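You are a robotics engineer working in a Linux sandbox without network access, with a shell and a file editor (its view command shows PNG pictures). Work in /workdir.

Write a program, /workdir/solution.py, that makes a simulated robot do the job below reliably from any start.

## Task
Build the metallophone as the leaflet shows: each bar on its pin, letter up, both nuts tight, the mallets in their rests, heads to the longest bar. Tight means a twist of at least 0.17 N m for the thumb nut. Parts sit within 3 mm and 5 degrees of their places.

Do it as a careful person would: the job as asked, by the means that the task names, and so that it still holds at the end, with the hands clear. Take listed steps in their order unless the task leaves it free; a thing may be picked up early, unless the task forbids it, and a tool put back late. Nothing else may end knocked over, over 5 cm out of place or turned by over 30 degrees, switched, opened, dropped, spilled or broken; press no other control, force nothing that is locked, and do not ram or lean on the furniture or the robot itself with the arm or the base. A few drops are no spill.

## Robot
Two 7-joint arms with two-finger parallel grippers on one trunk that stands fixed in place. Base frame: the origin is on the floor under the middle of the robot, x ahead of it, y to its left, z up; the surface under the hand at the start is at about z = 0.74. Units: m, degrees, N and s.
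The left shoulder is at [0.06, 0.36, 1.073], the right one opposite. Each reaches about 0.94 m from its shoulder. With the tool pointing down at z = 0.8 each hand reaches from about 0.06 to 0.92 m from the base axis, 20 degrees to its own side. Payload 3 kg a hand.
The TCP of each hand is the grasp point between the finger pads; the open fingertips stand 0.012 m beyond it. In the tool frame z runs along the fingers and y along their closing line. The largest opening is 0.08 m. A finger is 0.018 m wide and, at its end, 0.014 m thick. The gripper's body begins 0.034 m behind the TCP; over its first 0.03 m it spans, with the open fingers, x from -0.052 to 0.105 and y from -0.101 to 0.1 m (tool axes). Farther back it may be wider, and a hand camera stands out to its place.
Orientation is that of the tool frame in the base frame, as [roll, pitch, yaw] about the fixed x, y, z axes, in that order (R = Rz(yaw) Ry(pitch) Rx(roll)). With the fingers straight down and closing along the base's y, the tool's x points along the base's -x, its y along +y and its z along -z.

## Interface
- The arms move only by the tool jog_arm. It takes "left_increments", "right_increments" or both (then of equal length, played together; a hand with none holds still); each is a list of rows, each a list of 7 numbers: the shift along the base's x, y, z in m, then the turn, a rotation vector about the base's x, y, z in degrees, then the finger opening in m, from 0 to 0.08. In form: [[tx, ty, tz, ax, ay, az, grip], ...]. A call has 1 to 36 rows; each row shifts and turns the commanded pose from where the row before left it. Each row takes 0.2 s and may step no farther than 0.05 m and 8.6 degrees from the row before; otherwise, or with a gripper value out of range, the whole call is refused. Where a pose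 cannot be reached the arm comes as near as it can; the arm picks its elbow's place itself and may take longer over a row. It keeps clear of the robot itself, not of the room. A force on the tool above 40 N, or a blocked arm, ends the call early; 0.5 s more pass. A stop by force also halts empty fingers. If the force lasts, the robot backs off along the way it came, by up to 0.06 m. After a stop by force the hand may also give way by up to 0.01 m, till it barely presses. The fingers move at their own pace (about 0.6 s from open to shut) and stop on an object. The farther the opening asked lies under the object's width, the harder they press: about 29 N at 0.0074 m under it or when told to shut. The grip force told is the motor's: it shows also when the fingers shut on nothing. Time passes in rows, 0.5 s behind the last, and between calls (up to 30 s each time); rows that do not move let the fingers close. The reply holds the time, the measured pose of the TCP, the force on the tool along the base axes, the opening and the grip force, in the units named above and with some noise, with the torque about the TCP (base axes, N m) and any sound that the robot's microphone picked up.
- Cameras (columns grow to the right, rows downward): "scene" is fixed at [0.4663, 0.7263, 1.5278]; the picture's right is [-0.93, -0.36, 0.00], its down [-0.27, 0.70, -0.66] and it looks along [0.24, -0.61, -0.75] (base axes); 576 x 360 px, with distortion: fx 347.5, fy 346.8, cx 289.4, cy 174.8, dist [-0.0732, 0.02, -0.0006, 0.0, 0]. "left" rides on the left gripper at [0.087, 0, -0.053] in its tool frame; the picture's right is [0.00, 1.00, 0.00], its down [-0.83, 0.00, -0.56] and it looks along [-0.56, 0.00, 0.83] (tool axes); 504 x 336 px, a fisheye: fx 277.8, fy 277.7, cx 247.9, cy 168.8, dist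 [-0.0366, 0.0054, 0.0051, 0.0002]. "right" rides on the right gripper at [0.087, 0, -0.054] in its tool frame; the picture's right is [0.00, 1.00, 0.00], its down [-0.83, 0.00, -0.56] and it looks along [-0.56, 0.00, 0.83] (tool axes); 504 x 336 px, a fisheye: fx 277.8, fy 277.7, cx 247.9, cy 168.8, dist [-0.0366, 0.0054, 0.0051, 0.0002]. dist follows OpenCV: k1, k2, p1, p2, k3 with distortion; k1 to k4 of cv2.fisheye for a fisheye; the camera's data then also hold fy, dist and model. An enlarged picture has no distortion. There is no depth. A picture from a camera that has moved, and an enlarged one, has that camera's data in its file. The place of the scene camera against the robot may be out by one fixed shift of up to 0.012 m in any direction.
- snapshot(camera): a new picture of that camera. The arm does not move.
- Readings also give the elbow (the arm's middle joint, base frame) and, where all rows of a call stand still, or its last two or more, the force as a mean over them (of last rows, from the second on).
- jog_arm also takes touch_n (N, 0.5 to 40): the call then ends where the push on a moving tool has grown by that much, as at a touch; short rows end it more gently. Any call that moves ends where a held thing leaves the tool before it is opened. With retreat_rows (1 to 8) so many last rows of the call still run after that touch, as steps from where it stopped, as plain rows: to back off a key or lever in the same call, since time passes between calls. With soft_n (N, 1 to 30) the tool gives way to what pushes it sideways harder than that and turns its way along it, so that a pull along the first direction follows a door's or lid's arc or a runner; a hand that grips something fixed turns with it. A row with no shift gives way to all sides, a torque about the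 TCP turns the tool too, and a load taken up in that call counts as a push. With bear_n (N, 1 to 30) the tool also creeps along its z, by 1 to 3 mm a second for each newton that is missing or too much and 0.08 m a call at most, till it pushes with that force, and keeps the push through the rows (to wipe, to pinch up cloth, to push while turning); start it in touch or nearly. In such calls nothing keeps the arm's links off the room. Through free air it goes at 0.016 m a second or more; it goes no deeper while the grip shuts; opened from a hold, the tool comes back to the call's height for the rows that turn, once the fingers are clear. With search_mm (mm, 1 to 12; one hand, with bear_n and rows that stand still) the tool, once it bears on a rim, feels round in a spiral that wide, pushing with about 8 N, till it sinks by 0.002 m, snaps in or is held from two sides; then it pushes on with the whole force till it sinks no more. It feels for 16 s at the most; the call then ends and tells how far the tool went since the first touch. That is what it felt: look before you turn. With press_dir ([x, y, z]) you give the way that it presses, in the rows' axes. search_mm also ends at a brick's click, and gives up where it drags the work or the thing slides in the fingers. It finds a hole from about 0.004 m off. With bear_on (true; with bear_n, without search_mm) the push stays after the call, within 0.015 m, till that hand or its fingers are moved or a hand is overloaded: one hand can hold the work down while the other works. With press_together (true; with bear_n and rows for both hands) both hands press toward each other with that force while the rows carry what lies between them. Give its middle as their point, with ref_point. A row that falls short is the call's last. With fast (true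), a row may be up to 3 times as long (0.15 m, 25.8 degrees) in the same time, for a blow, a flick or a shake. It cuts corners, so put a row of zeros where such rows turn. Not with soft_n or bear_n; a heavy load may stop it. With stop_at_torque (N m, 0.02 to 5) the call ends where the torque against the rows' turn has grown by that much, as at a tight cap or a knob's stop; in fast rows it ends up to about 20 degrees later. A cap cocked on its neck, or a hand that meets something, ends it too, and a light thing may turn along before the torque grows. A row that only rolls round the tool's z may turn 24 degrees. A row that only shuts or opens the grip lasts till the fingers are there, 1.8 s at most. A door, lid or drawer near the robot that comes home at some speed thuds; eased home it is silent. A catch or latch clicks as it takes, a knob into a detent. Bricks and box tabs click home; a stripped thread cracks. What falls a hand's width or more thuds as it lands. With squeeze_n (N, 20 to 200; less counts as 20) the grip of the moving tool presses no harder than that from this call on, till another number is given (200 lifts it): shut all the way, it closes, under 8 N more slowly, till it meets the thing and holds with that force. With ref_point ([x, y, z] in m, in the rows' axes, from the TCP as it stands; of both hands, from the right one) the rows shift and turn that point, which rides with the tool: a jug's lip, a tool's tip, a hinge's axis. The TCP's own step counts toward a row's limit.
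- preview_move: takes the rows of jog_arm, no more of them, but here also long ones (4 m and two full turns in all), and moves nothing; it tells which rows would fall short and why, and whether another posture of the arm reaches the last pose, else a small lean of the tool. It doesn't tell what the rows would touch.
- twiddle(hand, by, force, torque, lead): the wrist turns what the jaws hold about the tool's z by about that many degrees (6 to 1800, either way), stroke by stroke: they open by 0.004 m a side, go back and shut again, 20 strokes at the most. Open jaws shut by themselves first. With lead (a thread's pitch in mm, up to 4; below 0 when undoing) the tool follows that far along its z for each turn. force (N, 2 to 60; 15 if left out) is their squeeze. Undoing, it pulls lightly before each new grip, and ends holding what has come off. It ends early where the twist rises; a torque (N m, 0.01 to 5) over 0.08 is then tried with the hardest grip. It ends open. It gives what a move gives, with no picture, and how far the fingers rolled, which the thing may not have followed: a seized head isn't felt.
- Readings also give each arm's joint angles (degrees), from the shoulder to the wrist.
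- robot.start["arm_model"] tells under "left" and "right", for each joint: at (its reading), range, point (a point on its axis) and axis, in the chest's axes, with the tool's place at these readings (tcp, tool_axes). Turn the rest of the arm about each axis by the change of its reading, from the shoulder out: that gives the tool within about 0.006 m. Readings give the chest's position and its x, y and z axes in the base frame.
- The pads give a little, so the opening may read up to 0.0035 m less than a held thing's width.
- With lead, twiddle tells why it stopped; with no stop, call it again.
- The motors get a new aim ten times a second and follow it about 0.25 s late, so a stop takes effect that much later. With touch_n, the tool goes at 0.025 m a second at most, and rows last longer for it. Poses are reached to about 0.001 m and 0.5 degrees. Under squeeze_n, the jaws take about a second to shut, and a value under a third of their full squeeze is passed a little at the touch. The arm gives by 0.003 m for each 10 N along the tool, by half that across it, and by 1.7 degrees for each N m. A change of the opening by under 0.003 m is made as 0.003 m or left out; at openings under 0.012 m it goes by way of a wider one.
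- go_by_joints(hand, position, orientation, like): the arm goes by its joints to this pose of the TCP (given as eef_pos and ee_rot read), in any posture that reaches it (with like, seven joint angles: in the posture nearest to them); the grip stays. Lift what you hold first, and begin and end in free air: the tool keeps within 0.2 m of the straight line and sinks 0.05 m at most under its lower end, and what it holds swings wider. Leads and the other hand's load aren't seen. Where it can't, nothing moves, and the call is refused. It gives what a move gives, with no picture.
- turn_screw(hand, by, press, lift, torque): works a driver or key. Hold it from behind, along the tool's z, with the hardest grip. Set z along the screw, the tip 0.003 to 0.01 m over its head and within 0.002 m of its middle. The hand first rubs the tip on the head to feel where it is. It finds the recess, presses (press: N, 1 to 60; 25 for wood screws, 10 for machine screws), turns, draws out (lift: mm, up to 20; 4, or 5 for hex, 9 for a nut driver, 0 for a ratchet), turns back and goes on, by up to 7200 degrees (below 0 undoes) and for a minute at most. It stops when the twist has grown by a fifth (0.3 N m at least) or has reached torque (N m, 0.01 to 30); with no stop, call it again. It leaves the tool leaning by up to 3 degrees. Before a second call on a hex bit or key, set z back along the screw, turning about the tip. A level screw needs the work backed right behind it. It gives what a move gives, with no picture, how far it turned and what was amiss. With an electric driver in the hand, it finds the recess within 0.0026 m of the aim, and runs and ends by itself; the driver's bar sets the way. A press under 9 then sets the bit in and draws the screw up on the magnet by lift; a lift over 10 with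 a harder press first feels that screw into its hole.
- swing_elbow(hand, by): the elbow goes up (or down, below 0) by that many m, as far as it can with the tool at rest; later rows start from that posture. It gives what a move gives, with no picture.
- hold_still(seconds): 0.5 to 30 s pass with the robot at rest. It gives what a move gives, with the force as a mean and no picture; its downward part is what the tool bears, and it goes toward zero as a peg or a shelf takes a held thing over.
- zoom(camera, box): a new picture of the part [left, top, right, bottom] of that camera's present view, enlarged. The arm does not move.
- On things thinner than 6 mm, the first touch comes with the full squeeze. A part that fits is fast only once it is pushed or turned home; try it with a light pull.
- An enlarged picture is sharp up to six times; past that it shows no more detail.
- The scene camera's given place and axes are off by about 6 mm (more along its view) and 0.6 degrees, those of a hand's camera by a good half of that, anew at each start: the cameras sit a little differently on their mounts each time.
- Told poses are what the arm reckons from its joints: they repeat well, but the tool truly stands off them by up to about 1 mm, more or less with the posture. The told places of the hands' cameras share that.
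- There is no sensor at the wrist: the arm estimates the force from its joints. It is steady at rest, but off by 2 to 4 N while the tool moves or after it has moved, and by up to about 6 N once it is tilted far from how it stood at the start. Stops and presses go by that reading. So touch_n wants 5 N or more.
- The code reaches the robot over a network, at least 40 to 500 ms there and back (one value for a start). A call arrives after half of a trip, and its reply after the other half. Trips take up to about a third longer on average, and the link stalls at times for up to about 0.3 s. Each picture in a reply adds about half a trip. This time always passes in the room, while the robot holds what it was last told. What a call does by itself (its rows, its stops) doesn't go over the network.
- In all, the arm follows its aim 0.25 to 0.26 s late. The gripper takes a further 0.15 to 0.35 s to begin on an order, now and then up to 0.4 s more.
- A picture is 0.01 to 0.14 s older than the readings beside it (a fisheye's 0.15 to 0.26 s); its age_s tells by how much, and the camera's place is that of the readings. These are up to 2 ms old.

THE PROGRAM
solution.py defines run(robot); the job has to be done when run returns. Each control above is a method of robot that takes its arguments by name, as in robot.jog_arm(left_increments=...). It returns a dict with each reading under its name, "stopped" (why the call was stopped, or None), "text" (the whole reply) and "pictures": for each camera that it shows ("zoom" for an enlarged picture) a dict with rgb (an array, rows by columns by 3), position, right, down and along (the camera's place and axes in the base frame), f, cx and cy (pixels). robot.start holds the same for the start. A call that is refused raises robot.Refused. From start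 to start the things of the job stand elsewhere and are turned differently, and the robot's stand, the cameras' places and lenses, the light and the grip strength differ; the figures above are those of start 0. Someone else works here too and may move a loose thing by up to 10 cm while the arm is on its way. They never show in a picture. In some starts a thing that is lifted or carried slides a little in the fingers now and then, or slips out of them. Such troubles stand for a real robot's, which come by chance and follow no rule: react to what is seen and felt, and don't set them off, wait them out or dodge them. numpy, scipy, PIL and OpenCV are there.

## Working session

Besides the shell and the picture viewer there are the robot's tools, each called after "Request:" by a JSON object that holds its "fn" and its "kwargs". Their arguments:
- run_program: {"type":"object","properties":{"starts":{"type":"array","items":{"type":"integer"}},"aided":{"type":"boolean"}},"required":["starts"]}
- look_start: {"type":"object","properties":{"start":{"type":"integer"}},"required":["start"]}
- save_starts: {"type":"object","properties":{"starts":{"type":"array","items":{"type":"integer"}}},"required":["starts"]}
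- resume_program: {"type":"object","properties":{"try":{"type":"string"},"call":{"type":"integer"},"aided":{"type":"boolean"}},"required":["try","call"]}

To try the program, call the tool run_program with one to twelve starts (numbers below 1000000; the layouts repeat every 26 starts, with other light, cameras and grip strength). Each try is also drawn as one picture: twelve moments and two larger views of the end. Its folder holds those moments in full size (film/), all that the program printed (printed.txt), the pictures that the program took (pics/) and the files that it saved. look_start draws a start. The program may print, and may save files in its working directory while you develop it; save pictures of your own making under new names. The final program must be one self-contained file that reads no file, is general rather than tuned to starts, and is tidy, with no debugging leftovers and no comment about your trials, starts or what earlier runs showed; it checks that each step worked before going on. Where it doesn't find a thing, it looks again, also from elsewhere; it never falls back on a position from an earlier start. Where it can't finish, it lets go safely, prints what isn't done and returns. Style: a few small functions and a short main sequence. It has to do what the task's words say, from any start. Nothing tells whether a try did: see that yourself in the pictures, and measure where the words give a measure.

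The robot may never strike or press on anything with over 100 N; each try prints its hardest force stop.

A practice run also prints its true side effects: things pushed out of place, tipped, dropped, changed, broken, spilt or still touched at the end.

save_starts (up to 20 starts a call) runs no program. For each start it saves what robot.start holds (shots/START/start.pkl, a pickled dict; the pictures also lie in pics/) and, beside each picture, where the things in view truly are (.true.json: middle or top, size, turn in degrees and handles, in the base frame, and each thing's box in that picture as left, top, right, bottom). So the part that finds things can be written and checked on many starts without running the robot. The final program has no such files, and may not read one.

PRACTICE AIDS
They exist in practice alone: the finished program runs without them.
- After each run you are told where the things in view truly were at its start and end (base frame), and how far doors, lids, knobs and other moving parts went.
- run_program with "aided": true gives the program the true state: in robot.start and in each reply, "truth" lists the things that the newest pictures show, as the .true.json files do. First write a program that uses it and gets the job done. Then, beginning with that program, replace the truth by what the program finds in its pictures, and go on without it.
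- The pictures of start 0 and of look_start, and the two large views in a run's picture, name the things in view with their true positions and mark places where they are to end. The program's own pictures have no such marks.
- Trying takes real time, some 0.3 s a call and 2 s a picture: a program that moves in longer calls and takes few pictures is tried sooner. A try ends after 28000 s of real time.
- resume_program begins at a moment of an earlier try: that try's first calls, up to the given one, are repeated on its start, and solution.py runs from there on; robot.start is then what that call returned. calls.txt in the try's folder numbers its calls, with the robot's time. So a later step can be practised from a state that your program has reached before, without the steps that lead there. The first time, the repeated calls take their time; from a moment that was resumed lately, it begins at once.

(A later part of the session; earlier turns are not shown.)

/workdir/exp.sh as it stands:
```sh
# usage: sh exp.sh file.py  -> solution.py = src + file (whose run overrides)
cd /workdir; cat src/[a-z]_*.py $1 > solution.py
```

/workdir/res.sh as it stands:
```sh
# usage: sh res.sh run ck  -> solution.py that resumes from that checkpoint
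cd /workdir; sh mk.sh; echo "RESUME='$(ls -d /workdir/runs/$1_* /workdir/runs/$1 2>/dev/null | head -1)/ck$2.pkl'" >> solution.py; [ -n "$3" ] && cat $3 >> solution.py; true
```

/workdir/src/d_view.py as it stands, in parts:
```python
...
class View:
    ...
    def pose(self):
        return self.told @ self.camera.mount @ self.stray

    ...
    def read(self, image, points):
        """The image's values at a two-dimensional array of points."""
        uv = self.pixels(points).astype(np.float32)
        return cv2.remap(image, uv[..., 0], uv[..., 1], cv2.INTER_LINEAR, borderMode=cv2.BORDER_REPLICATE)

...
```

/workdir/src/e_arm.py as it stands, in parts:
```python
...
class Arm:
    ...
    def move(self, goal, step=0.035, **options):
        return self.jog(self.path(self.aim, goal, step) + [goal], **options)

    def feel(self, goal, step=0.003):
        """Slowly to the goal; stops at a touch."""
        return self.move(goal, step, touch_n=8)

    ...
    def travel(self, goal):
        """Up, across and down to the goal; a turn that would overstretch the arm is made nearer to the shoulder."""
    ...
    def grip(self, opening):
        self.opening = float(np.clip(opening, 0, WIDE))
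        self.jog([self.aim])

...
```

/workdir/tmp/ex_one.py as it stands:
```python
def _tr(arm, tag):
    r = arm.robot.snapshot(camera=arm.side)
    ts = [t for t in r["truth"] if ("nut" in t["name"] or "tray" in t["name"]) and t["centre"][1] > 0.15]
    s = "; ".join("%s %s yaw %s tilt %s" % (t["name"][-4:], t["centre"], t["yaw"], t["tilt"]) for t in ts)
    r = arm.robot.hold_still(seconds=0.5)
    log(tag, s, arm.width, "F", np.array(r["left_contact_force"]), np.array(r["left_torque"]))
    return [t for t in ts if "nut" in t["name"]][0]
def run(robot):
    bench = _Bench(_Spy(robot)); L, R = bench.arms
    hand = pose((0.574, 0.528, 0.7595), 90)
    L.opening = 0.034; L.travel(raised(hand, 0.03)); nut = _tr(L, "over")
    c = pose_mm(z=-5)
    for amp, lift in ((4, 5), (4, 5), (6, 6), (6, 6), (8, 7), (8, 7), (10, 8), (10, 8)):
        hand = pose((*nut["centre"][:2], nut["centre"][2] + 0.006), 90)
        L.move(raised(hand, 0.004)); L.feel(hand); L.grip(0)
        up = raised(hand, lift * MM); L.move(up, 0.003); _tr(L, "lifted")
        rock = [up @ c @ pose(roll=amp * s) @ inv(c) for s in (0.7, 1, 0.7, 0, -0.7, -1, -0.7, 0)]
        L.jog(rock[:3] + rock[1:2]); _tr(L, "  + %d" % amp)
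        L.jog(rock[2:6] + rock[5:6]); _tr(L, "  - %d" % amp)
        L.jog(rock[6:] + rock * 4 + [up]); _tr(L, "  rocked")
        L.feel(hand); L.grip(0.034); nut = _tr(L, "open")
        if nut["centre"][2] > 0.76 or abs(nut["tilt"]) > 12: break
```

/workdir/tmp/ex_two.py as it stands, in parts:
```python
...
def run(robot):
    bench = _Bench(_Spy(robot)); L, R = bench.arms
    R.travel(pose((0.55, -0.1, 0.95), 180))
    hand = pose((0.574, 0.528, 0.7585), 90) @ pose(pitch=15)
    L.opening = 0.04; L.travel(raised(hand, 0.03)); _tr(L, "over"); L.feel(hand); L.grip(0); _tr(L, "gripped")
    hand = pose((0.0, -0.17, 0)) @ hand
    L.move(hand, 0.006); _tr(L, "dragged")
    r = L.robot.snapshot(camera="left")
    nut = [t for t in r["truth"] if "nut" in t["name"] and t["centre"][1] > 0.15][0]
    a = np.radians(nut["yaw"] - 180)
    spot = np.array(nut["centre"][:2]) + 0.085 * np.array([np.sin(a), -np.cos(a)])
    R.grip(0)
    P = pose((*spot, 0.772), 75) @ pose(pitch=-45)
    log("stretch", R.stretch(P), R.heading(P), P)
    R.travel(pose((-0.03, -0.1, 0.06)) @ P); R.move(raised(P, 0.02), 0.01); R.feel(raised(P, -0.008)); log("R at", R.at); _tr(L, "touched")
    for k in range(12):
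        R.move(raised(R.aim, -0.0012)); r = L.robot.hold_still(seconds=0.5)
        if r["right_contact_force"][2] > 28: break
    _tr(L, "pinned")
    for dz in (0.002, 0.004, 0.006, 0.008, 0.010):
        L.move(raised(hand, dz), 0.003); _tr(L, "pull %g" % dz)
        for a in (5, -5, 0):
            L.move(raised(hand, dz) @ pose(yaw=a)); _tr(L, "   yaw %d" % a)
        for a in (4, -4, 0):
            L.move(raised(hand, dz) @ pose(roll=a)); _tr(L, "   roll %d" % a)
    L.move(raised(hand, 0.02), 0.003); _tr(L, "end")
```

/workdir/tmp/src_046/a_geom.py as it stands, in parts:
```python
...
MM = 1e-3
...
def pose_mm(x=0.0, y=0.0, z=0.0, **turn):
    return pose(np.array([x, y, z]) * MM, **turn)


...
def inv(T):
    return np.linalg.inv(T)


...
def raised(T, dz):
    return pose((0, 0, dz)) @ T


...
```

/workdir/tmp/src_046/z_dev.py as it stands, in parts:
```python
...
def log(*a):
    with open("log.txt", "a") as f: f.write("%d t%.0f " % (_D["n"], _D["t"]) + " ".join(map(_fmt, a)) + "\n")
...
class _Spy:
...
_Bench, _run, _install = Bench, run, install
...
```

```bash
cd /workdir && cut -c1-220 runs/060_start16/log.txt
```

```text
4 t6 over  nut [0.574, 0.528, 0.753] yaw 180.0 tilt 0; tray [0.765, 0.453, 0.749] yaw -90.0 tilt 0 0.0338 F (1.4 3.2 -0.3) (-0.29 0.25 -0.01)
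10 t13 lifted  nut [0.574, 0.529, 0.757] yaw 180.0 tilt 0; tray [0.765, 0.453, 0.751] yaw -90.0 tilt 0 0.0246 F (0.8 0 -4.2) (-0.06 -0.08 -0.02)
13 t15   + 4  nut [0.574, 0.528, 0.757] yaw 180.0 tilt 3; tray [0.765, 0.453, 0.751] yaw -90.0 tilt 0 0.0246 F (-0.9 0.3 -2.4) (-0.07 -0.44 -0.01)
16 t18   - 4  nut [0.574, 0.528, 0.756] yaw 180.0 tilt 2; tray [0.765, 0.453, 0.751] yaw -90.0 tilt 1 0.0244 F (1.7 1.6 -4.3) (-0.01 0.36 -0.12)
19 t27   rocked  nut [0.574, 0.528, 0.754] yaw 180.0 tilt 1; tray [0.765, 0.453, 0.749] yaw -90.0 tilt 0 0.0244 F (2.6 0.7 -3.6) (-0.04 0.15 -0.06)
20 t28 STOP jog_arm stopped in row 4 (left hand): the force on the tool changed by as much as was asked; the c
23 t31 open  nut [0.574, 0.528, 0.754] yaw 180.0 tilt 0; tray [0.765, 0.453, 0.749] yaw -90.0 tilt 0 0.0343 F (2.8 0.9 -0.6) (-0.01 0.27 -0.07)
29 t37 lifted  nut [0.574, 0.528, 0.757] yaw 180.0 tilt 0; tray [0.765, 0.453, 0.75] yaw -90.0 tilt 0 0.0246 F (2.4 2.6 -3.7) (-0.35 0.34 0.04)
32 t40   + 4  nut [0.574, 0.528, 0.758] yaw 180.0 tilt 4; tray [0.765, 0.453, 0.751] yaw -90.0 tilt 1 0.0246 F (-0.5 1.5 -2.2) (-0.18 -0.18 -0.04)
35 t42   - 4  nut [0.573, 0.528, 0.758] yaw 180.0 tilt 3; tray [0.764, 0.453, 0.751] yaw -90.0 tilt 1 0.0244 F (0.8 1.6 -3.7) (-0.2 0.31 -0.03)
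38 t51   rocked  nut [0.574, 0.528, 0.757] yaw 180.0 tilt 0; tray [0.765, 0.453, 0.75] yaw -90.0 tilt 0 0.0244 F (0.4 1.4 -3.9) (-0.14 -0.09 0.17)
42 t55 open  nut [0.574, 0.528, 0.754] yaw -180.0 tilt 0; tray [0.765, 0.453, 0.749] yaw -90.0 tilt 0 0.0343 F (0.1 0.9 0.5) (-0.01 -0.04 0)
48 t61 lifted  nut [0.574, 0.527, 0.759] yaw -180.0 tilt 0; tray [0.765, 0.452, 0.751] yaw -90.0 tilt 1 0.0246 F (2.2 1.1 -3.3) (-0.1 0.21 -0.1)
51 t64   + 6  nut [0.574, 0.527, 0.759] yaw -180.0 tilt 5; tray [0.765, 0.453, 0.752] yaw -90.0 tilt 1 0.0246 F (0.7 1.2 -2.3) (-0.09 -0.08 -0.02)
54 t67   - 6  nut [0.574, 0.527, 0.759] yaw 180.0 tilt 4; tray [0.765, 0.452, 0.752] yaw -90.0 tilt 1 0.0244 F (2.4 1.4 -4.6) (-0.1 0.39 -0.1)
57 t76   rocked  nut [0.574, 0.527, 0.756] yaw -180.0 tilt 1; tray [0.765, 0.452, 0.75] yaw -90.0 tilt 0 0.0244 F (-0.1 -0.8 -3.3) (0.01 -0.15 -0.06)
58 t77 STOP jog_arm stopped in row 4 (left hand): the force on the tool changed by as much as was asked; the c
61 t79 open  nut [0.574, 0.527, 0.754] yaw -180.0 tilt 1; tray [0.765, 0.452, 0.749] yaw -90.0 tilt 0 0.0343 F (0.1 1.1 0.6) (-0.04 0.02 -0.12)
67 t85 lifted  nut [0.574, 0.527, 0.759] yaw -180.0 tilt 1; tray [0.765, 0.452, 0.752] yaw -90.0 tilt 1 0.0246 F (0.6 -1.3 -3.7) (0.14 0.05 -0.15)
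70 t88   + 6  nut [0.574, 0.527, 0.76] yaw -180.0 tilt 6; tray [0.764, 0.452, 0.752] yaw -90.0 tilt 1 0.0246 F (0.5 1.2 -4.3) (-0.03 0.02 0.09)
73 t91   - 6  nut [0.574, 0.527, 0.759] yaw -180.0 tilt 1; tray [0.765, 0.452, 0.751] yaw -90.0 tilt 1 0.0246 F (1.1 0.4 -4) (-0.07 0.04 0)
76 t100   rocked  nut [0.574, 0.527, 0.754] yaw -180.0 tilt 1; tray [0.765, 0.452, 0.749] yaw -90.0 tilt 0 0.0242 F (0.6 0.9 0.7) (0.01 0.08 -0.16)
77 t101 STOP jog_arm stopped in row 3 (left hand): the force on the tool changed by as much as was asked; the c
80 t103 open  nut [0.574, 0.527, 0.754] yaw -180.0 tilt 1; tray [0.765, 0.452, 0.749] yaw -90.0 tilt 0 0.034 F (0.3 0.3 0.8) (-0.02 0.13 -0.13)
86 t109 lifted  nut [0.574, 0.526, 0.761] yaw -180.0 tilt 1; tray [0.765, 0.452, 0.753] yaw -90.0 tilt 1 0.0246 F (1.4 2.8 -6.1) (-0.27 0.34 -0.15)
89 t112   + 8  nut [0.573, 0.527, 0.761] yaw -180.0 tilt 5; tray [0.764, 0.452, 0.753] yaw -90.0 tilt 1 0.0244 F (1 0.6 -2.4) (-0.03 -0.12 -0.14)
92 t115   - 8  nut [0.574, 0.527, 0.759] yaw 180.0 tilt 5; tray [0.766, 0.452, 0.752] yaw -90.0 tilt 1 0.0244 F (3.4 0.5 -4.3) (-0.01 0.58 -0.05)
95 t124   rocked  nut [0.574, 0.526, 0.754] yaw -180.0 tilt 3; tray [0.765, 0.451, 0.749] yaw -90.0 tilt 0 0.0242 F (4.1 1.7 4) (-0.02 0.15 0.07)
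96 t125 STOP jog_arm stopped in row 3 (left hand): the force on the tool changed by as much as was asked; the c
99 t127 open  nut [0.574, 0.526, 0.754] yaw -180.0 tilt 1; tray [0.765, 0.451, 0.749] yaw -90.0 tilt 0 0.034 F (0.6 0.8 1.1) (-0.06 0.1 0.02)
105 t134 lifted  nut [0.574, 0.526, 0.761] yaw -180.0 tilt 1; tray [0.765, 0.451, 0.752] yaw -90.0 tilt 1 0.0244 F (1.9 0.4 -2.3) (-0.04 0.19 -0.06)
108 t136   + 8  nut [0.574, 0.526, 0.761] yaw -180.0 tilt 3; tray [0.765, 0.452, 0.752] yaw -90.0 tilt 1 0.0246 F (2.6 -0.2 -4.4) (-0.27 0.23 -0.23)
111 t139   - 8  nut [0.574, 0.526, 0.759] yaw -180.0 tilt 2; tray [0.765, 0.451, 0.752] yaw -90.0 tilt 1 0.0246 F (2.3 1.4 -5.8) (-0.1 0.41 -0.2)
114 t148   rocked  nut [0.574, 0.526, 0.754] yaw -180.0 tilt 3; tray [0.765, 0.451, 0.749] yaw -90.0 tilt 0 0.0242 F (0.3 -0.7 0.9) (0.16 0.01 0.07)
115 t149 STOP jog_arm stopped in row 4 (left hand): the force on the tool changed by as much as was asked; the c
118 t151 open  nut [0.574, 0.526, 0.754] yaw -180.0 tilt 2; tray [0.765, 0.451, 0.749] yaw -90.0 tilt 0 0.034 F (0.6 -0.9 0.6) (0.1 0.07 0.05)
124 t158 lifted  nut [0.574, 0.526, 0.761] yaw -180.0 tilt 2; tray [0.765, 0.451, 0.752] yaw -90.0 tilt 1 0.0246 F (1 -1.1 -2.5) (0.24 0.11 -0.04)
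127 t160   + 10  nut [0.573, 0.526, 0.759] yaw -180.0 tilt 2; tray [0.764, 0.452, 0.751] yaw -90.0 tilt 1 0.0251 F (0.6 1.9 -3.1) (-0.22 0.17 -0.09)
130 t163   - 10  nut [0.575, 0.525, 0.758] yaw -180.0 tilt 0; tray [0.766, 0.451, 0.751] yaw -90.0 tilt 1 0.0251 F (1.5 -1.8 -3.1) (0.09 0.21 0.06)
133 t172   rocked  nut [0.574, 0.526, 0.754] yaw -180.0 tilt 2; tray [0.766, 0.451, 0.749] yaw -90.0 tilt 0 0.0242 F (-1 3.4 -1.3) (-0.15 -0.14 -0.22)
134 t173 STOP jog_arm stopped in row 3 (left hand): the force on the tool changed by as much as was asked; the c
137 t176 open  nut [0.574, 0.526, 0.754] yaw -180.0 tilt 1; tray [0.766, 0.451, 0.749] yaw -90.0 tilt 0 0.034 F (-0.2 2.4 -1.1) (-0.18 -0.18 -0.18)
143 t182 lifted  nut [0.574, 0.525, 0.76] yaw -180.0 tilt 1; tray [0.765, 0.451, 0.752] yaw -90.0 tilt 1 0.0246 F (1 3.1 -3.4) (-0.51 0.15 0.14)
146 t185   + 10  nut [0.574, 0.525, 0.76] yaw -180.0 tilt 6; tray [0.765, 0.451, 0.752] yaw -90.0 tilt 1 0.0246 F (-2.1 0.8 -3.5) (-0.1 -0.08 -0.08)
149 t187   - 10  nut [0.575, 0.526, 0.758] yaw -180.0 tilt 0; tray [0.766, 0.451, 0.751] yaw -90.0 tilt 1 0.0251 F (0 3.1 -4.7) (-0.21 -0.05 -0.06)
152 t196   rocked  nut [0.574, 0.525, 0.754] yaw -180.0 tilt 2; tray [0.765, 0.45, 0.749] yaw -90.0 tilt 0 0.0239 F (2.3 -0.7 -0.5) (0.02 0.02 -0.14)
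153 t198 STOP jog_arm stopped in row 3 (left hand): the force on the tool changed by as much as was asked; the c
156 t200 open  nut [0.574, 0.525, 0.754] yaw -180.0 tilt 0; tray [0.765, 0.45, 0.749] yaw -90.0 tilt 0 0.034 F (2.3 -0.5 -0.5) (0.01 0.15 -0.15)
```

```bash
cd /workdir && python3 - <<'EOF'
s=open('tmp/ex_one.py').read()
s=s[:s.index('def run(robot)')]+'''def run(robot):
    bench = _Bench(_Spy(robot)); L, R = bench.arms
    spot = pose((0.574, 0.528, 0.7555), 90)
    def at(p, up=0): return raised(spot @ pose(pitch=-p) @ pose_mm(5, 0, 3), up)
    L.opening = 0.034; L.travel(raised(at(30), 0.03)); nut = _tr(L, "over")
    L.feel(at(30)); log(L.at); _tr(L, "down")
    for p in range(32, 70, 2):
        free = L.feel(at(p)); _tr(L, "pitch %d" % p); log(L.at)
        if not free or L.force[2] > 7: break
    L.grip(0); _tr(L, "gripped")
    base = L.aim
    heel = pose(base[:3, 3] + (0, -0.055, -0.002), 90)
    for a in range(1, 16):
        L.move(heel @ pose(pitch=-a) @ inv(heel) @ base); _tr(L, "lever %d" % a)
        if L.width < 0.02: break
    L.move(raised(L.aim, 0.015), 0.003); _tr(L, "lifted")
'''
open('tmp/ex_lever.py','w').write(s)
EOF
sh exp.sh tmp/ex_lever.py
```

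```text
(no output)
```

Request:
{"fn": "run_program", "kwargs": {"starts": [16], "aided": true}}

```text
start 16: the program ran to its end; ended at 52 s after 58 calls; force stops 0; side effects: none; picture: runs/061_start16/film.png
truly, at the start (base frame, m): metallophone frame middle [0.743, 0.086, 0.784], turned 180.0 degrees; pin rail middle [0.765, 0.488, 0.77], turned 0.0 degrees; keeper strip middle [0.764, -0.22, 0.759], turned 1.0 degrees; red tone bar middle [0.854, -0.108, 0.757], turned -89.0 degrees; orange tone bar middle [0.673, 0.435, 0.757], turned -90.0 degrees; yellow tone bar middle [0.858, 0.377, 0.757], turned -90.0 degrees; green tone bar middle [0.67, -0.169, 0.757], turned -89.0 degrees; teal tone bar middle [0.858, 0.435, 0.757], turned -90.0 degrees; blue tone bar middle [0.669, -0.111, 0.757], turned -89.0 degrees; purple tone bar middle [0.673, 0.377, 0.757], turned -90.0 degrees; white tone bar middle [0.855, -0.166, 0.757], turned -89.0 degrees; mallet middle [0.765, 0.533, 0.758], turned 180.0 degrees; mallet middle [0.765, -0.266, 0.758], turned -179.0 degrees; thumb nut middle [0.574, 0.528, 0.753], turned 180.0 degrees; thumb nut middle [0.583, -0.118, 0.752], turned 52.0 degrees; keeper tray middle [0.763, -0.185, 0.749], turned -89.0 degrees
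truly, at the end (base frame, m): metallophone frame middle [0.743, 0.086, 0.784], turned 180.0 degrees; pin rail middle [0.765, 0.47, 0.773], turned -5.0 degrees; keeper strip middle [0.764, -0.22, 0.759], turned 1.0 degrees; red tone bar middle [0.854, -0.108, 0.757], turned -89.0 degrees; orange tone bar middle [0.673, 0.431, 0.757], turned -90.0 degrees; yellow tone bar middle [0.859, 0.375, 0.757], turned -89.0 degrees; green tone bar middle [0.67, -0.169, 0.757], turned -89.0 degrees; teal tone bar middle [0.858, 0.433, 0.757], turned -89.0 degrees; blue tone bar middle [0.669, -0.111, 0.757], turned -89.0 degrees; purple tone bar middle [0.674, 0.373, 0.757], turned -89.0 degrees; white tone bar middle [0.855, -0.166, 0.757], turned -89.0 degrees; mallet middle [0.765, 0.53, 0.758], turned -179.0 degrees; mallet middle [0.765, -0.266, 0.758], turned -179.0 degrees; thumb nut middle [0.574, 0.522, 0.754], turned -179.0 degrees; thumb nut middle [0.583, -0.118, 0.752], turned 52.0 degrees; pin rail tray middle [0.766, 0.449, 0.749], turned -89.0 degrees
```

```bash
cd /workdir && cut -c1-220 runs/061_start16/log.txt
```

```text
4 t8 over  nut [0.574, 0.528, 0.753] yaw 180.0 tilt 0; tray [0.765, 0.453, 0.749] yaw -90.0 tilt 0 0.0338 F (-0.5 -1.3 -0.7) (0.23 0.35 0.07)
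5 t11 [574.1 531.2 762.0|-0.4 -29.7 90.0]
7 t12 down  nut [0.574, 0.528, 0.753] yaw 180.0 tilt 0; tray [0.765, 0.453, 0.749] yaw -90.0 tilt 0 0.0338 F (1.7 2.3 3.6) (-0.4 0.28 0.06)
10 t14 pitch 32  nut [0.574, 0.528, 0.753] yaw 180.0 tilt 0; tray [0.765, 0.453, 0.749] yaw -90.0 tilt 0 0.0338 F (-0.6 2.7 3.9) (-0.36 0.07 0.03)
10 t14 [574.5 531.7 762.3|-0.0 -31.8 90.1]
13 t17 pitch 34  nut [0.574, 0.528, 0.753] yaw 180.0 tilt 0; tray [0.765, 0.453, 0.749] yaw -90.0 tilt 0 0.0338 F (0.2 1.4 4.9) (-0.32 0.13 -0.19)
13 t17 [574.3 530.1 761.6|-0.4 -33.8 90.3]
16 t19 pitch 36  nut [0.574, 0.528, 0.753] yaw 180.0 tilt 0; tray [0.765, 0.453, 0.749] yaw -90.0 tilt 0 0.0338 F (1.5 1.8 7.7) (-0.55 0.35 -0.07)
16 t19 [573.5 530.7 761.8|-0.4 -35.6 90.4]
19 t21 gripped  nut [0.574, 0.528, 0.753] yaw -180.0 tilt 0; tray [0.765, 0.453, 0.749] yaw -90.0 tilt 0 0.0246 F (-0.3 2.2 7.5) (-0.56 0.34 -0.21)
22 t24 lever 1  nut [0.574, 0.527, 0.754] yaw -180.0 tilt 0; tray [0.765, 0.453, 0.749] yaw -90.0 tilt 0 0.0246 F (1.3 2.6 5.2) (-0.91 0.09 -0.04)
25 t26 lever 2  nut [0.574, 0.527, 0.754] yaw -180.0 tilt 0; tray [0.765, 0.453, 0.749] yaw -90.0 tilt 0 0.0244 F (1.1 -0.1 3.9) (-0.82 0.07 0.09)
28 t28 lever 3  nut [0.574, 0.527, 0.754] yaw -180.0 tilt 0; tray [0.765, 0.452, 0.749] yaw -90.0 tilt 0 0.0242 F (-0.3 1.6 5) (-0.87 -0.23 -0.16)
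31 t30 lever 4  nut [0.574, 0.527, 0.754] yaw -180.0 tilt 0; tray [0.765, 0.452, 0.749] yaw -90.0 tilt 0 0.0242 F (-0.6 1.5 4.1) (-0.91 -0.21 -0.15)
34 t33 lever 5  nut [0.574, 0.527, 0.754] yaw -180.0 tilt 1; tray [0.765, 0.452, 0.749] yaw -90.0 tilt 0 0.0242 F (0.6 0.4 1.7) (-0.58 0.14 -0.07)
37 t35 lever 6  nut [0.574, 0.527, 0.754] yaw -180.0 tilt 1; tray [0.765, 0.452, 0.749] yaw -90.0 tilt 0 0.0242 F (0 1.7 3) (-0.62 0.09 -0.18)
40 t37 lever 7  nut [0.574, 0.527, 0.754] yaw -180.0 tilt 0; tray [0.765, 0.452, 0.749] yaw -90.0 tilt 0 0.0239 F (-0.1 1.6 2.1) (-0.46 0.02 -0.1)
43 t39 lever 8  nut [0.574, 0.527, 0.754] yaw -180.0 tilt 0; tray [0.765, 0.452, 0.749] yaw -90.0 tilt 0 0.0239 F (-1.8 1.4 2.1) (-0.51 -0.04 -0.2)
46 t42 lever 9  nut [0.574, 0.526, 0.754] yaw -180.0 tilt 0; tray [0.765, 0.452, 0.749] yaw -90.0 tilt 0 0.0239 F (0.7 -1.4 -0.5) (-0.29 0 -0.1)
49 t44 lever 10  nut [0.573, 0.527, 0.755] yaw -180.0 tilt 0; tray [0.765, 0.452, 0.749] yaw -90.0 tilt 0 0.0239 F (-1.7 2 -0.5) (-0.52 -0.19 -0.08)
52 t46 lever 11  nut [0.574, 0.526, 0.754] yaw -180.0 tilt 0; tray [0.766, 0.452, 0.749] yaw -90.0 tilt 0 0.0237 F (0.9 -0.5 -2.5) (-0.34 0.08 -0.11)
53 t47 STOP jog_arm stopped in row 2 (left hand): the held thing left the tool; the commanded pose is now the measured one
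55 t48 lever 12  nut [0.574, 0.522, 0.754] yaw -179.0 tilt 0; tray [0.766, 0.449, 0.749] yaw -89.0 tilt 0 0.0 F (0.7 -0.2 1.1) (-0.24 0.25 -0.11)
58 t52 lifted  nut [0.574, 0.522, 0.754] yaw -179.0 tilt 0; tray [0.766, 0.449, 0.749] yaw -89.0 tilt 0 0.0 F (-0.2 0.3 -0.5) (-0.15 0.21 -0.05)
```

```bash
cd /workdir && python3 - <<'EOF'
s=open('tmp/ex_two.py').read()
s=s[:s.index('    for dz in (0.002, 0.004')]+'''    for k in range(4):
        L.grip(0.034); r = L.robot.snapshot(camera="left")
        nut = [t for t in r["truth"] if "nut" in t["name"] and t["centre"][1] > 0.15][0]
        if nut["tilt"] > 12 or nut["centre"][2] > 0.762: break
        hand = pose((*nut["centre"][:2], nut["centre"][2] + 0.0065), nut["yaw"] - 90) @ pose(pitch=5)
        L.move(raised(hand, 0.003), 0.003); L.feel(hand); L.grip(0); _tr(L, "regripped")
        for dz in range(2, 15, 1):
            L.move(raised(hand, dz * MM), 0.003); _tr(L, "pull %g" % dz)
            if L.width < 0.023: break
'''
open('tmp/ex_two2.py','w').write(s)
EOF
sh exp.sh tmp/ex_two2.py
```

```text
(no output)
```

Request:
{"fn": "resume_program", "kwargs": {"try": "059_start16", "call": 0, "aided": true}}

```text
refused: call: 1 to 156 in that try
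```

```bash
cd /workdir && cut -c1-200 runs/062_start16/log.txt
```

```text
cut: runs/062_start16/log.txt: No such file or directory
```

Request:
{"fn": "run_program", "kwargs": {"starts": [16], "aided": true}}

```text
start 16: the program ran to its end; ended at 218 s after 229 calls; force stops 1, the hardest at 40 N; side effects: mp nut0 is still touched; picture: runs/062_start16/film.png
truly, at the start (base frame, m): metallophone frame middle [0.743, 0.086, 0.784], turned 180.0 degrees; pin rail middle [0.765, 0.488, 0.77], turned 0.0 degrees; keeper strip middle [0.764, -0.22, 0.759], turned 1.0 degrees; red tone bar middle [0.854, -0.108, 0.757], turned -89.0 degrees; orange tone bar middle [0.673, 0.435, 0.757], turned -90.0 degrees; yellow tone bar middle [0.858, 0.377, 0.757], turned -90.0 degrees; green tone bar middle [0.67, -0.169, 0.757], turned -89.0 degrees; teal tone bar middle [0.858, 0.435, 0.757], turned -90.0 degrees; blue tone bar middle [0.669, -0.111, 0.757], turned -89.0 degrees; purple tone bar middle [0.673, 0.377, 0.757], turned -90.0 degrees; white tone bar middle [0.855, -0.166, 0.757], turned -89.0 degrees; mallet middle [0.765, 0.533, 0.758], turned 180.0 degrees; mallet middle [0.765, -0.266, 0.758], turned -179.0 degrees; thumb nut middle [0.574, 0.528, 0.753], turned 180.0 degrees; thumb nut middle [0.583, -0.118, 0.752], turned 52.0 degrees; keeper tray middle [0.763, -0.185, 0.749], turned -89.0 degrees
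truly, at the end (base frame, m): metallophone frame middle [0.744, 0.077, 0.784], turned -178.0 degrees; pin rail middle [0.767, 0.388, 0.772], turned 21.0 degrees; keeper strip middle [0.764, -0.22, 0.759], turned 1.0 degrees; red tone bar middle [0.854, -0.108, 0.757], turned -89.0 degrees; orange tone bar middle [0.7, 0.306, 0.759], turned -69.0 degrees; yellow tone bar middle [0.892, 0.323, 0.758], turned -68.0 degrees; green tone bar middle [0.67, -0.169, 0.757], turned -89.0 degrees; teal tone bar middle [0.872, 0.375, 0.758], turned -68.0 degrees; blue tone bar middle [0.669, -0.111, 0.757], turned -89.0 degrees; purple tone bar middle [0.72, 0.253, 0.759], turned -69.0 degrees; white tone bar middle [0.855, -0.166, 0.757], turned -89.0 degrees; mallet middle [0.75, 0.431, 0.759], turned -159.0 degrees; mallet middle [0.765, -0.266, 0.758], turned -179.0 degrees; thumb nut middle [0.574, 0.357, 0.757], turned -159.0 degrees; pin rail tray middle [0.779, 0.357, 0.75], turned -69.0 degrees
```

```bash
cd /workdir && cut -c1-200 $(ls -d runs/*_start16 | tail -1)/log.txt
```

```text
5 t10 over  nut [0.574, 0.528, 0.753] yaw 180.0 tilt 0; tray [0.765, 0.453, 0.749] yaw -90.0 tilt 0 0.04 F (2 1.5 0.3) (-0.13 0.06 0.06) R (0.1 -0.6 -2.2) 0.0
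9 t15 gripped  nut [0.574, 0.528, 0.753] yaw -180.0 tilt 0; tray [0.765, 0.453, 0.749] yaw -90.0 tilt 0 0.0246 F (1 0 3.1) (-0.03 -0.04 0.05) R (0.1 -0.3 -2.1) 21.3
13 t25 dragged  nut [0.573, 0.356, 0.753] yaw -159.0 tilt 0; tray [0.778, 0.354, 0.749] yaw -69.0 tilt 0 0.0228 F (1.7 5.8 2.9) (-0.08 0.4 -0.16) R (0 -0.6 -2.1) 20.6
15 t27 stretch 0.6689862621733236 (np.float64(435.0), np.float64(160.48514058516514)) [603.5 276.6 772.0|-0.0 -45.0 75.0]
20 t47 R at [603.9 277.0 765.3|0.1 -45.2 74.8]
22 t48 touched  nut [0.573, 0.355, 0.753] yaw -159.0 tilt 0; tray [0.778, 0.354, 0.749] yaw -69.0 tilt 0 0.0228 F (2.4 4.9 3) (-0.08 0.43 -0.2) R (0 1.4 2.2) 21.0
48 t74 pinned  nut [0.573, 0.355, 0.753] yaw -159.0 tilt 0; tray [0.778, 0.354, 0.749] yaw -69.0 tilt 0 0.0228 F (3.7 4 1.9) (-0.08 0.4 -0.24) R (2 -0.4 22.4) 21.6
55 t81 regripped  nut [0.574, 0.355, 0.753] yaw -159.0 tilt 0; tray [0.779, 0.353, 0.749] yaw -69.0 tilt 0 0.0246 F (0.5 1.1 1.4) (0.02 0 -0.12) R (2.1 -0.3 22.6) 20.6
58 t84 pull 2  nut [0.574, 0.355, 0.753] yaw -159.0 tilt 0; tray [0.779, 0.353, 0.749] yaw -69.0 tilt 0 0.0246 F (-2.4 -0.5 -5.4) (0.01 0.04 -0.16) R (1.8 -0.3 22.8) 21.0
61 t86 pull 3  nut [0.574, 0.355, 0.754] yaw -159.0 tilt 0; tray [0.779, 0.354, 0.749] yaw -69.0 tilt 0 0.0246 F (-2 -0.5 -11.2) (0.01 0.1 -0.13) R (2.1 -0.3 22.7) 21.3
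64 t88 pull 4  nut [0.574, 0.355, 0.754] yaw -159.0 tilt 0; tray [0.779, 0.354, 0.749] yaw -69.0 tilt 0 0.0246 F (-2.1 -0.3 -11.6) (-0.04 0.15 -0.07) R (2.2 -0.1 22.5) 20.9
67 t90 pull 5  nut [0.574, 0.355, 0.754] yaw -159.0 tilt 0; tray [0.779, 0.354, 0.749] yaw -69.0 tilt 0 0.0244 F (-2.6 0.6 -13.1) (-0.15 0.08 -0.13) R (2.4 0.2 22.5) 21.2
70 t92 pull 6  nut [0.574, 0.355, 0.754] yaw -159.0 tilt 0; tray [0.779, 0.353, 0.749] yaw -69.0 tilt 0 0.0244 F (-2.8 0.8 -13.9) (-0.14 0.05 -0.23) R (2.7 0.4 22.2) 21.2
73 t95 pull 7  nut [0.574, 0.355, 0.754] yaw -159.0 tilt 0; tray [0.779, 0.353, 0.749] yaw -69.0 tilt 0 0.0244 F (-3.1 0.2 -14.6) (-0.17 0 -0.26) R (2.9 0.6 22.2) 21.1
76 t97 pull 8  nut [0.574, 0.355, 0.754] yaw -159.0 tilt 0; tray [0.779, 0.353, 0.749] yaw -69.0 tilt 0 0.0239 F (3.7 -1.6 -12.6) (-0.01 0.12 -0.13) R (2.4 0.7 22.2) 20.7
79 t99 pull 9  nut [0.574, 0.355, 0.754] yaw -159.0 tilt 0; tray [0.779, 0.353, 0.749] yaw -69.0 tilt 0 0.0239 F (0.1 -0.8 -12.7) (-0.01 0.2 -0.13) R (2.9 0.7 22.3) 20.9
82 t101 pull 10  nut [0.574, 0.355, 0.754] yaw -159.0 tilt 0; tray [0.779, 0.353, 0.749] yaw -69.0 tilt 0 0.0239 F (-0.3 -0.8 -13.1) (0.1 0.19 -0.09) R (2.7 0.5 22.2) 21.6
85 t104 pull 11  nut [0.574, 0.355, 0.754] yaw -159.0 tilt 0; tray [0.779, 0.353, 0.749] yaw -69.0 tilt 0 0.0239 F (0.6 0.8 -11) (-0.07 0.11 -0.11) R (2.7 0.5 22.2) 21.0
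88 t106 pull 12  nut [0.574, 0.355, 0.755] yaw -159.0 tilt 0; tray [0.779, 0.353, 0.749] yaw -69.0 tilt 0 0.0239 F (-1.2 0.2 -13.3) (-0.14 0.18 -0.11) R (2.8 0.3 22.2) 20.4
89 t107 STOP jog_arm stopped in row 2 (left hand): the held thing left the tool; the commanded pose is now the measured one
91 t109 pull 13  nut [0.574, 0.355, 0.753] yaw -159.0 tilt 0; tray [0.779, 0.353, 0.749] yaw -69.0 tilt 0 0.0 F (2.1 2.1 -0.4) (-0.04 0.32 -0.04) R (1.1 -0.3 3.5) 16.0
98 t116 regripped  nut [0.574, 0.355, 0.753] yaw -159.0 tilt 0; tray [0.779, 0.353, 0.749] yaw -69.0 tilt 0 0.0246 F (2.5 1.8 -0.3) (-0.2 0.17 -0.19) R (1.5 -0.3 3.5) 20.8
101 t118 pull 2  nut [0.574, 0.355, 0.754] yaw -159.0 tilt 0; tray [0.779, 0.353, 0.749] yaw -69.0 tilt 0 0.0246 F (1.8 2 -6.5) (-0.2 0.2 -0.18) R (1 -0.5 3.6) 20.7
104 t121 pull 3  nut [0.574, 0.355, 0.755] yaw -159.0 tilt 0; tray [0.779, 0.353, 0.75] yaw -69.0 tilt 0 0.0244 F (2.2 0.9 -8.2) (-0.05 0.2 -0.14) R (0.6 -0.8 4.6) 21.2
107 t123 pull 4  nut [0.574, 0.355, 0.757] yaw -159.0 tilt 1; tray [0.779, 0.353, 0.751] yaw -69.0 tilt 1 0.0244 F (2.8 0.3 -7.5) (-0.1 0.12 -0.17) R (0 -1.2 6.1) 20.9
110 t125 pull 5  nut [0.574, 0.355, 0.757] yaw -159.0 tilt 1; tray [0.779, 0.353, 0.751] yaw -69.0 tilt 1 0.0244 F (2.2 0.8 -7.9) (-0.13 0.03 -0.13) R (0.1 -1.2 6.5) 21.1
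113 t127 pull 6  nut [0.574, 0.355, 0.759] yaw -159.0 tilt 1; tray [0.779, 0.353, 0.752] yaw -69.0 tilt 2 0.0244 F (2.7 1.3 -7.7) (0.04 0.02 -0.02) R (-0.2 -0.5 7.5) 20.9
116 t130 pull 7  nut [0.574, 0.355, 0.76] yaw -159.0 tilt 2; tray [0.779, 0.353, 0.753] yaw -69.0 tilt 2 0.0244 F (4.3 0.4 -8.8) (0.09 -0.06 -0.02) R (-0.9 -1.4 8.1) 21.4
119 t132 pull 8  nut [0.574, 0.355, 0.76] yaw -159.0 tilt 2; tray [0.779, 0.353, 0.753] yaw -69.0 tilt 2 0.0244 F (3.9 0.4 -8.7) (0.09 -0.1 -0.01) R (-0.7 -1.5 7.9) 20.8
122 t134 pull 9  nut [0.574, 0.355, 0.762] yaw -159.0 tilt 2; tray [0.779, 0.353, 0.754] yaw -69.0 tilt 2 0.0246 F (2.8 1.5 -9.7) (-0.1 0.06 -0.01) R (-1.3 -1.5 9.3) 21.0
125 t136 pull 10  nut [0.574, 0.355, 0.763] yaw -159.0 tilt 2; tray [0.779, 0.353, 0.754] yaw -69.0 tilt 3 0.0244 F (3.3 1 -11) (-0.09 0.11 -0.07) R (-1.4 -1.4 9.9) 20.7
128 t138 pull 11  nut [0.574, 0.355, 0.764] yaw -159.0 tilt 3; tray [0.779, 0.354, 0.755] yaw -69.0 tilt 3 0.0246 F (6.7 1 -12.1) (-0.2 0.14 -0.11) R (-2.1 -1.7 11.1) 21.2
131 t141 pull 12  nut [0.574, 0.355, 0.765] yaw -159.0 tilt 3; tray [0.779, 0.354, 0.755] yaw -69.0 tilt 3 0.0246 F (5 0.1 -12.9) (-0.16 0.13 -0.05) R (-1.7 -0.9 11.5) 20.8
134 t143 pull 13  nut [0.574, 0.355, 0.766] yaw -159.0 tilt 3; tray [0.779, 0.354, 0.756] yaw -69.0 tilt 4 0.0246 F (6 2.8 -12.4) (-0.22 0.21 -0.13) R (-2.2 -1.5 12.4) 21.2
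137 t145 pull 14  nut [0.574, 0.355, 0.767] yaw -159.0 tilt 3; tray [0.779, 0.354, 0.756] yaw -69.0 tilt 4 0.0246 F (6.5 1.3 -12.8) (-0.21 0.09 -0.07) R (-2.7 -2 13) 20.5
144 t152 regripped  nut [0.573, 0.355, 0.755] yaw -159.0 tilt 1; tray [0.778, 0.355, 0.749] yaw -69.0 tilt 0 0.0244 F (0.8 1.6 0) (0.08 -0.04 -0.01) R (0 -2.2 5.5) 20.7
147 t154 pull 2  nut [0.573, 0.355, 0.755] yaw -159.0 tilt 1; tray [0.778, 0.355, 0.749] yaw -69.0 tilt 0 0.0244 F (-1 0.7 -0.5) (0.07 -0.05 -0.02) R (0 -2.1 5.4) 21.1
150 t157 pull 3  nut [0.573, 0.356, 0.755] yaw -159.0 tilt 1; tray [0.778, 0.355, 0.749] yaw -69.0 tilt 0 0.0244 F (-1.1 0.8 -3.4) (0.06 -0.05 -0.03) R (0.2 -1.9 5.3) 21.1
153 t159 pull 4  nut [0.573, 0.356, 0.755] yaw -159.0 tilt 1; tray [0.778, 0.355, 0.749] yaw -69.0 tilt 0 0.0244 F (-0.5 1.3 -6.5) (0.05 0.05 0.09) R (0.3 -1.6 5.5) 21.0
156 t161 pull 5  nut [0.574, 0.356, 0.756] yaw -159.0 tilt 1; tray [0.778, 0.355, 0.75] yaw -69.0 tilt 0 0.0244 F (-0.2 0.5 -7.5) (0.15 0.07 0.14) R (0 -1.7 6.1) 21.3
159 t163 pull 6  nut [0.574, 0.356, 0.757] yaw -159.0 tilt 1; tray [0.779, 0.355, 0.75] yaw -69.0 tilt 1 0.0244 F (-0.2 0.1 -8.1) (0.13 0.08 0.14) R (-0.1 -1.5 6.8) 21.0
162 t166 pull 7  nut [0.574, 0.356, 0.758] yaw -159.0 tilt 0; tray [0.779, 0.355, 0.751] yaw -69.0 tilt 1 0.0244 F (0.9 -0.1 -8.8) (0.21 0.01 0) R (-0.4 -1.5 7.6) 20.9
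165 t168 pull 8  nut [0.574, 0.356, 0.759] yaw -159.0 tilt 0; tray [0.779, 0.355, 0.751] yaw -69.0 tilt 1 0.0244 F (1.4 -0.6 -9.1) (0.21 0.07 -0.02) R (-0.4 -1.4 8.2) 21.3
168 t170 pull 9  nut [0.574, 0.356, 0.76] yaw -159.0 tilt 1; tray [0.779, 0.355, 0.752] yaw -69.0 tilt 2 0.0244 F (1.7 -0.6 -10) (0.19 0.1 -0.1) R (-0.7 -1.3 9.2) 20.6
171 t172 pull 10  nut [0.574, 0.356, 0.761] yaw -159.0 tilt 1; tray [0.779, 0.355, 0.753] yaw -69.0 tilt 2 0.0244 F (2.2 1.1 -10.8) (0.05 0.05 -0.13) R (-0.8 -1.4 9.8) 20.5
174 t175 pull 11  nut [0.574, 0.356, 0.762] yaw -159.0 tilt 1; tray [0.779, 0.355, 0.753] yaw -69.0 tilt 2 0.0244 F (2.3 1.5 -10.2) (0.01 0.08 -0.2) R (-0.8 -1.4 10.1) 21.1
177 t177 pull 12  nut [0.574, 0.356, 0.763] yaw -159.0 tilt 1; tray [0.779, 0.355, 0.754] yaw -69.0 tilt 3 0.0244 F (3.6 2.6 -10.3) (-0.11 -0.06 -0.19) R (-1.3 -1.2 11.3) 21.1
180 t179 pull 13  nut [0.574, 0.356, 0.763] yaw -159.0 tilt 1; tray [0.779, 0.355, 0.754] yaw -69.0 tilt 3 0.0244 F (2.2 3 -10.9) (-0.11 -0.01 -0.1) R (-0.9 -1.1 11) 21.3
183 t181 STOP hold_still stopped (right hand): the force on the tool passed its limit at 40 N (the readings are from after the stop); the commanded pose is now the measured one
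183 t181 pull 14  nut [0.574, 0.356, 0.765] yaw -159.0 tilt 2; tray [0.779, 0.355, 0.755] yaw -69.0 tilt 3 0.0244 F (4.3 2.7 -11.7) (0.16 -0.2 -0.12) R (-5.3 -6.1 6) 21.1
190 t188 regripped  nut [0.574, 0.356, 0.753] yaw -159.0 tilt 0; tray [0.779, 0.357, 0.749] yaw -69.0 tilt 0 0.0246 F (1.6 1.7 1.8) (-0.14 0.15 -0.02) R (0.6 0 -0.7) 20.9
193 t190 pull 2  nut [0.573, 0.356, 0.754] yaw -159.0 tilt 0; tray [0.778, 0.357, 0.749] yaw -69.0 tilt 0 0.0246 F (0.4 2 -2.3) (-0.18 0.07 -0.04) R (0.7 0.1 -0.9) 20.9
196 t193 pull 3  nut [0.574, 0.357, 0.755] yaw -159.0 tilt 0; tray [0.779, 0.357, 0.75] yaw -69.0 tilt 0 0.0246 F (1.1 1.6 -2.8) (-0.06 0.03 -0.09) R (0.6 0.2 -0.7) 21.1
199 t195 pull 4  nut [0.574, 0.356, 0.756] yaw -159.0 tilt 0; tray [0.779, 0.357, 0.75] yaw -69.0 tilt 0 0.0246 F (1.4 1.3 -3.8) (-0.05 -0.05 -0.08) R (0.8 0.2 -0.8) 20.5
202 t197 pull 5  nut [0.573, 0.357, 0.758] yaw -159.0 tilt 0; tray [0.778, 0.357, 0.751] yaw -69.0 tilt 1 0.0246 F (2.1 1.8 -3.5) (-0.14 0.23 -0.16) R (1 0.1 -0.8) 21.4
205 t200 pull 6  nut [0.573, 0.357, 0.759] yaw -159.0 tilt 1; tray [0.778, 0.357, 0.752] yaw -69.0 tilt 1 0.0244 F (3.6 2.3 -3.6) (-0.16 0.43 -0.14) R (0.8 0.1 -0.3) 21.5
208 t202 pull 7  nut [0.573, 0.357, 0.76] yaw -159.0 tilt 1; tray [0.778, 0.357, 0.753] yaw -69.0 tilt 2 0.0244 F (3.9 2.6 -4.2) (-0.14 0.45 -0.23) R (0.8 0 -0.1) 20.7
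211 t204 pull 8  nut [0.573, 0.357, 0.761] yaw -159.0 tilt 1; tray [0.778, 0.357, 0.753] yaw -69.0 tilt 2 0.0244 F (3.6 2.3 -4.8) (-0.12 0.41 -0.24) R (0.7 0 0.4) 21.4
214 t206 pull 9  nut [0.574, 0.357, 0.754] yaw -159.0 tilt 1; tray [0.779, 0.357, 0.749] yaw -69.0 tilt 0 0.0239 F (4.6 2 0.7) (-0.05 0.3 -0.23) R (1 0.1 -0.5) 21.2
217 t208 pull 10  nut [0.573, 0.357, 0.754] yaw -159.0 tilt 1; tray [0.779, 0.357, 0.749] yaw -69.0 tilt 0 0.0239 F (3 1.7 -0.6) (-0.07 0.34 -0.22) R (0.9 0.1 -0.4) 20.9
220 t211 pull 11  nut [0.573, 0.357, 0.754] yaw -159.0 tilt 1; tray [0.779, 0.357, 0.749] yaw -69.0 tilt 0 0.0239 F (2.8 1.8 -3.9) (-0.08 0.34 -0.23) R (0.8 0.2 -0.4) 21.1
223 t213 pull 12  nut [0.573, 0.357, 0.755] yaw -159.0 tilt 1; tray [0.779, 0.357, 0.749] yaw -69.0 tilt 0 0.0239 F (2.5 2.4 -3.6) (-0.17 0.42 -0.21) R (1 0.1 -0.5) 21.0
226 t215 pull 13  nut [0.574, 0.357, 0.756] yaw -159.0 tilt 1; tray [0.779, 0.357, 0.75] yaw -69.0 tilt 0 0.0239 F (2.1 1.2 -3.5) (0.03 0.26 -0.16) R (0.8 0.1 -0.6) 20.9
229 t217 pull 14  nut [0.574, 0.357, 0.757] yaw -159.0 tilt 1; tray [0.779, 0.357, 0.751] yaw -69.0 tilt 0 0.0239 F (1.5 2.1 -3.3) (-0.06 -0.01 -0.12) R (0.8 0.1 -0.4) 20.9
```

```bash
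cd /workdir && grep -v 'fit#\|  round' runs/056_start3/log.txt | cut -c1-230 | head -70; cat runs/056_start3/printed.txt; cat lost.sh tmp/ex_lost.py
```

```text
469 t0 MISHAP keeper strip resumed
476 t887 recognise keeper strip 1.14 [616.4 103.1 759.0|0.5 -0.4 89.8] err (2.4 1.1 -11) tilt 36
476 t887 choose keeper strip 1 left [0.0 0.0 6.0|0.0 0.0 0.0] [753.7 132.7 806.5|-0.0 -0.0 89.8] [6.9 18.3 -26.9 104.2 9.4 59.6 -23.4]
493 t935 gripped 0.0097 [-0.2 -0.4 -5.9|0.3 -0.0 -0.0] (0.2 0.4 -0.1 -0.3 0 0) (-0.1 -3.4 -3.3)
510 t959 recognise keeper strip 0.93 [600.0 168.1 788.7|-80.0 5.1 90.8] err (0.1 34.1 8.5) tilt 90
510 t959 choose keeper strip 0 right [0.0 0.0 6.0|0.0 0.0 180.0] [601.7 133.2 771.5|-0.0 -0.0 89.8] [-19.4 16.5 2.0 104.3 -0.8 59.2 -17.2]
529 t1016 gripped 0.0097 [0.2 4.5 8.0|-90.3 1.3 179.8] (-0.3 0.5 0 0 -0.1 0.2) (-1.5 1.1 0.1)
570 t1108 recognise keeper strip 1.1 [611.6 111.0 772.8|64.9 0.0 89.2] err (8.1 -23.1 -6.1) tilt 90
570 t1108 choose keeper strip 0 right [0.0 0.0 6.0|0.0 0.0 180.0] [601.7 133.2 771.5|-0.0 -0.0 89.8] [18.1 28.1 25.9 96.1 -13.8 59.0 48.6]
580 t1130 MISHAP keeper strip it isn't where it was
613 t1209 recognise keeper strip 1.02 [611.6 149.0 773.2|65.2 -0.1 89.4] err (8.2 14.9 -5.7) tilt 90
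613 t1209 choose keeper strip 54 right [0.0 0.0 12.5|0.0 0.0 180.0] [601.7 133.2 771.5|-0.0 -0.0 89.8] [10.9 30.3 34.7 95.8 -19.4 60.4 51.7]
625 t1242 MISHAP keeper strip it isn't where it was
632 t1253 recognise keeper strip 1.0 [613.1 135.7 778.1|-81.5 0.3 89.3] err (0.2 1.8 -2.1) tilt 90
632 t1253 choose keeper strip 29 right [0.0 0.0 6.0|0.0 0.0 180.0] [601.7 133.2 771.5|-0.0 -0.0 89.8] [-2.2 37.3 44.4 90.1 -28.0 64.3 -41.4]
648 t1286 gripped 0.0097 [-0.6 4.7 8.1|-89.8 0.2 179.9] (0.6 0.3 -0.1 -0 0.3 0.1) (-1 2.1 0.4)
663 t1308 recognise keeper strip 1.09 [619.3 131.0 768.9|4.4 0.5 89.8] err (0.6 0.1 -1.1) tilt 145
663 t1308 choose keeper strip 60 left [-30.0 0.0 6.0|0.0 0.0 0.0] [753.7 132.7 806.5|-0.0 -0.0 89.8] [-1.3 17.3 -17.9 104.1 6.0 59.5 -21.5]
674 t1338 MISHAP keeper strip it isn't where it was
681 t1350 recognise keeper strip 1.19 [621.8 129.6 769.1|-37.1 -0.2 90.4] err (-0.2 -1.4 -1.9) tilt 145
681 t1350 choose keeper strip 48 left [0.0 0.0 7.2|0.0 -12.0 0.0] [601.7 133.2 771.5|-0.0 -0.0 89.8] [8.5 18.8 13.6 107.8 -5.2 53.9 -65.8]
696 t1386 STOP jog_arm stopped in row 5 (left hand): the force on the tool changed by as much as was asked; the c
696 t1386 blocked (3.1 -0.2 15.7 -0.1 -0.2 0.3) (-2 -0.5 -3.5)
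696 t1386 MISHAP keeper strip the fingers met something
704 t1395 recognise keeper strip 0.96 [618.3 130.5 770.3|7.4 0.0 90.4] err (-0 -0.5 0.2) tilt 145
704 t1395 choose keeper strip 165 left [-60.0 0.0 12.5|0.0 0.0 0.0] [753.7 132.7 806.5|-0.0 -0.0 89.8] [7.5 19.6 14.9 106.9 -5.7 54.4 -65.0]
720 t1433 gripped 0.0 [60.0 3.0 -17.7|3.7 -0.6 -0.0] (0.1 -3 5.3 -0.3 0.1 0) (1.7 0.5 5.9)
720 t1433 MISHAP keeper strip it isn't in the fingers
728 t1442 recognise keeper strip 1.2 [621.8 126.0 766.5|-41.9 -0.1 90.3] err (-0.5 -5 -4.7) tilt 137
728 t1442 choose keeper strip 99 right [0.0 0.0 6.0|0.0 0.0 180.0] [601.7 133.2 771.5|-0.0 -0.0 89.8] [-39.8 18.2 24.5 103.8 -8.3 60.2 -12.1]
744 t1486 STOP jog_arm stopped in row 6 (right hand): the force on the tool changed by as much as was asked; the 
744 t1486 blocked (-0.8 -0.1 16 0.1 0.1 -0.1) (-0.1 0.6 0.2)
744 t1486 MISHAP keeper strip the fingers met something
752 t1496 recognise keeper strip 1.03 [618.7 130.9 770.8|8.4 0.4 89.8] err (1.4 -0.1 0.8) tilt 147
752 t1496 choose keeper strip 207 left [-30.0 0.0 17.9|0.0 -30.0 0.0] [753.7 132.7 806.5|-0.0 -0.0 89.8] [-13.1 16.7 -5.0 104.1 1.8 59.3 -18.6]
763 t1530 MISHAP keeper strip it isn't where it was
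770 t1541 recognise keeper strip 0.94 [618.3 130.7 769.7|6.6 0.1 90.3] err (0.9 -0.3 -0.4) tilt 147
770 t1541 FAILED the keeper strip isn't in its place
770 t1541 END real 513
# usage: sh lost.sh RUN_startN CALL "part name"
cd /workdir; ck=$(grep CHECKPOINT runs/$1/log.txt | awk -v n=$2 '$1<n{c=$1} END{print c}'); sh res.sh $1 $ck tmp/ex_lost.py; echo "NAME='$3'" >> solution.py
_restore = dbg_restore
def run(robot):
    bench = _restore(robot, RESUME)
    for arm in bench.arms:
        arm.note(robot.start); arm.aim = arm.at; arm.opening = 0 if arm.width < 0.002 else arm.width
    arm = [a for a in bench.arms if a.opening == 0][0]
    part = [p for p in bench.parts if p.name == NAME and not p.seated][0]
    try:
        recover(bench, arm, part, None, Mishap("resumed", part)); _install(bench, part); log("INSTALLED")
    except Unfinished as e: log("FAILED", e)
    log("END real", round(time.time() - _D["t0"]))
```

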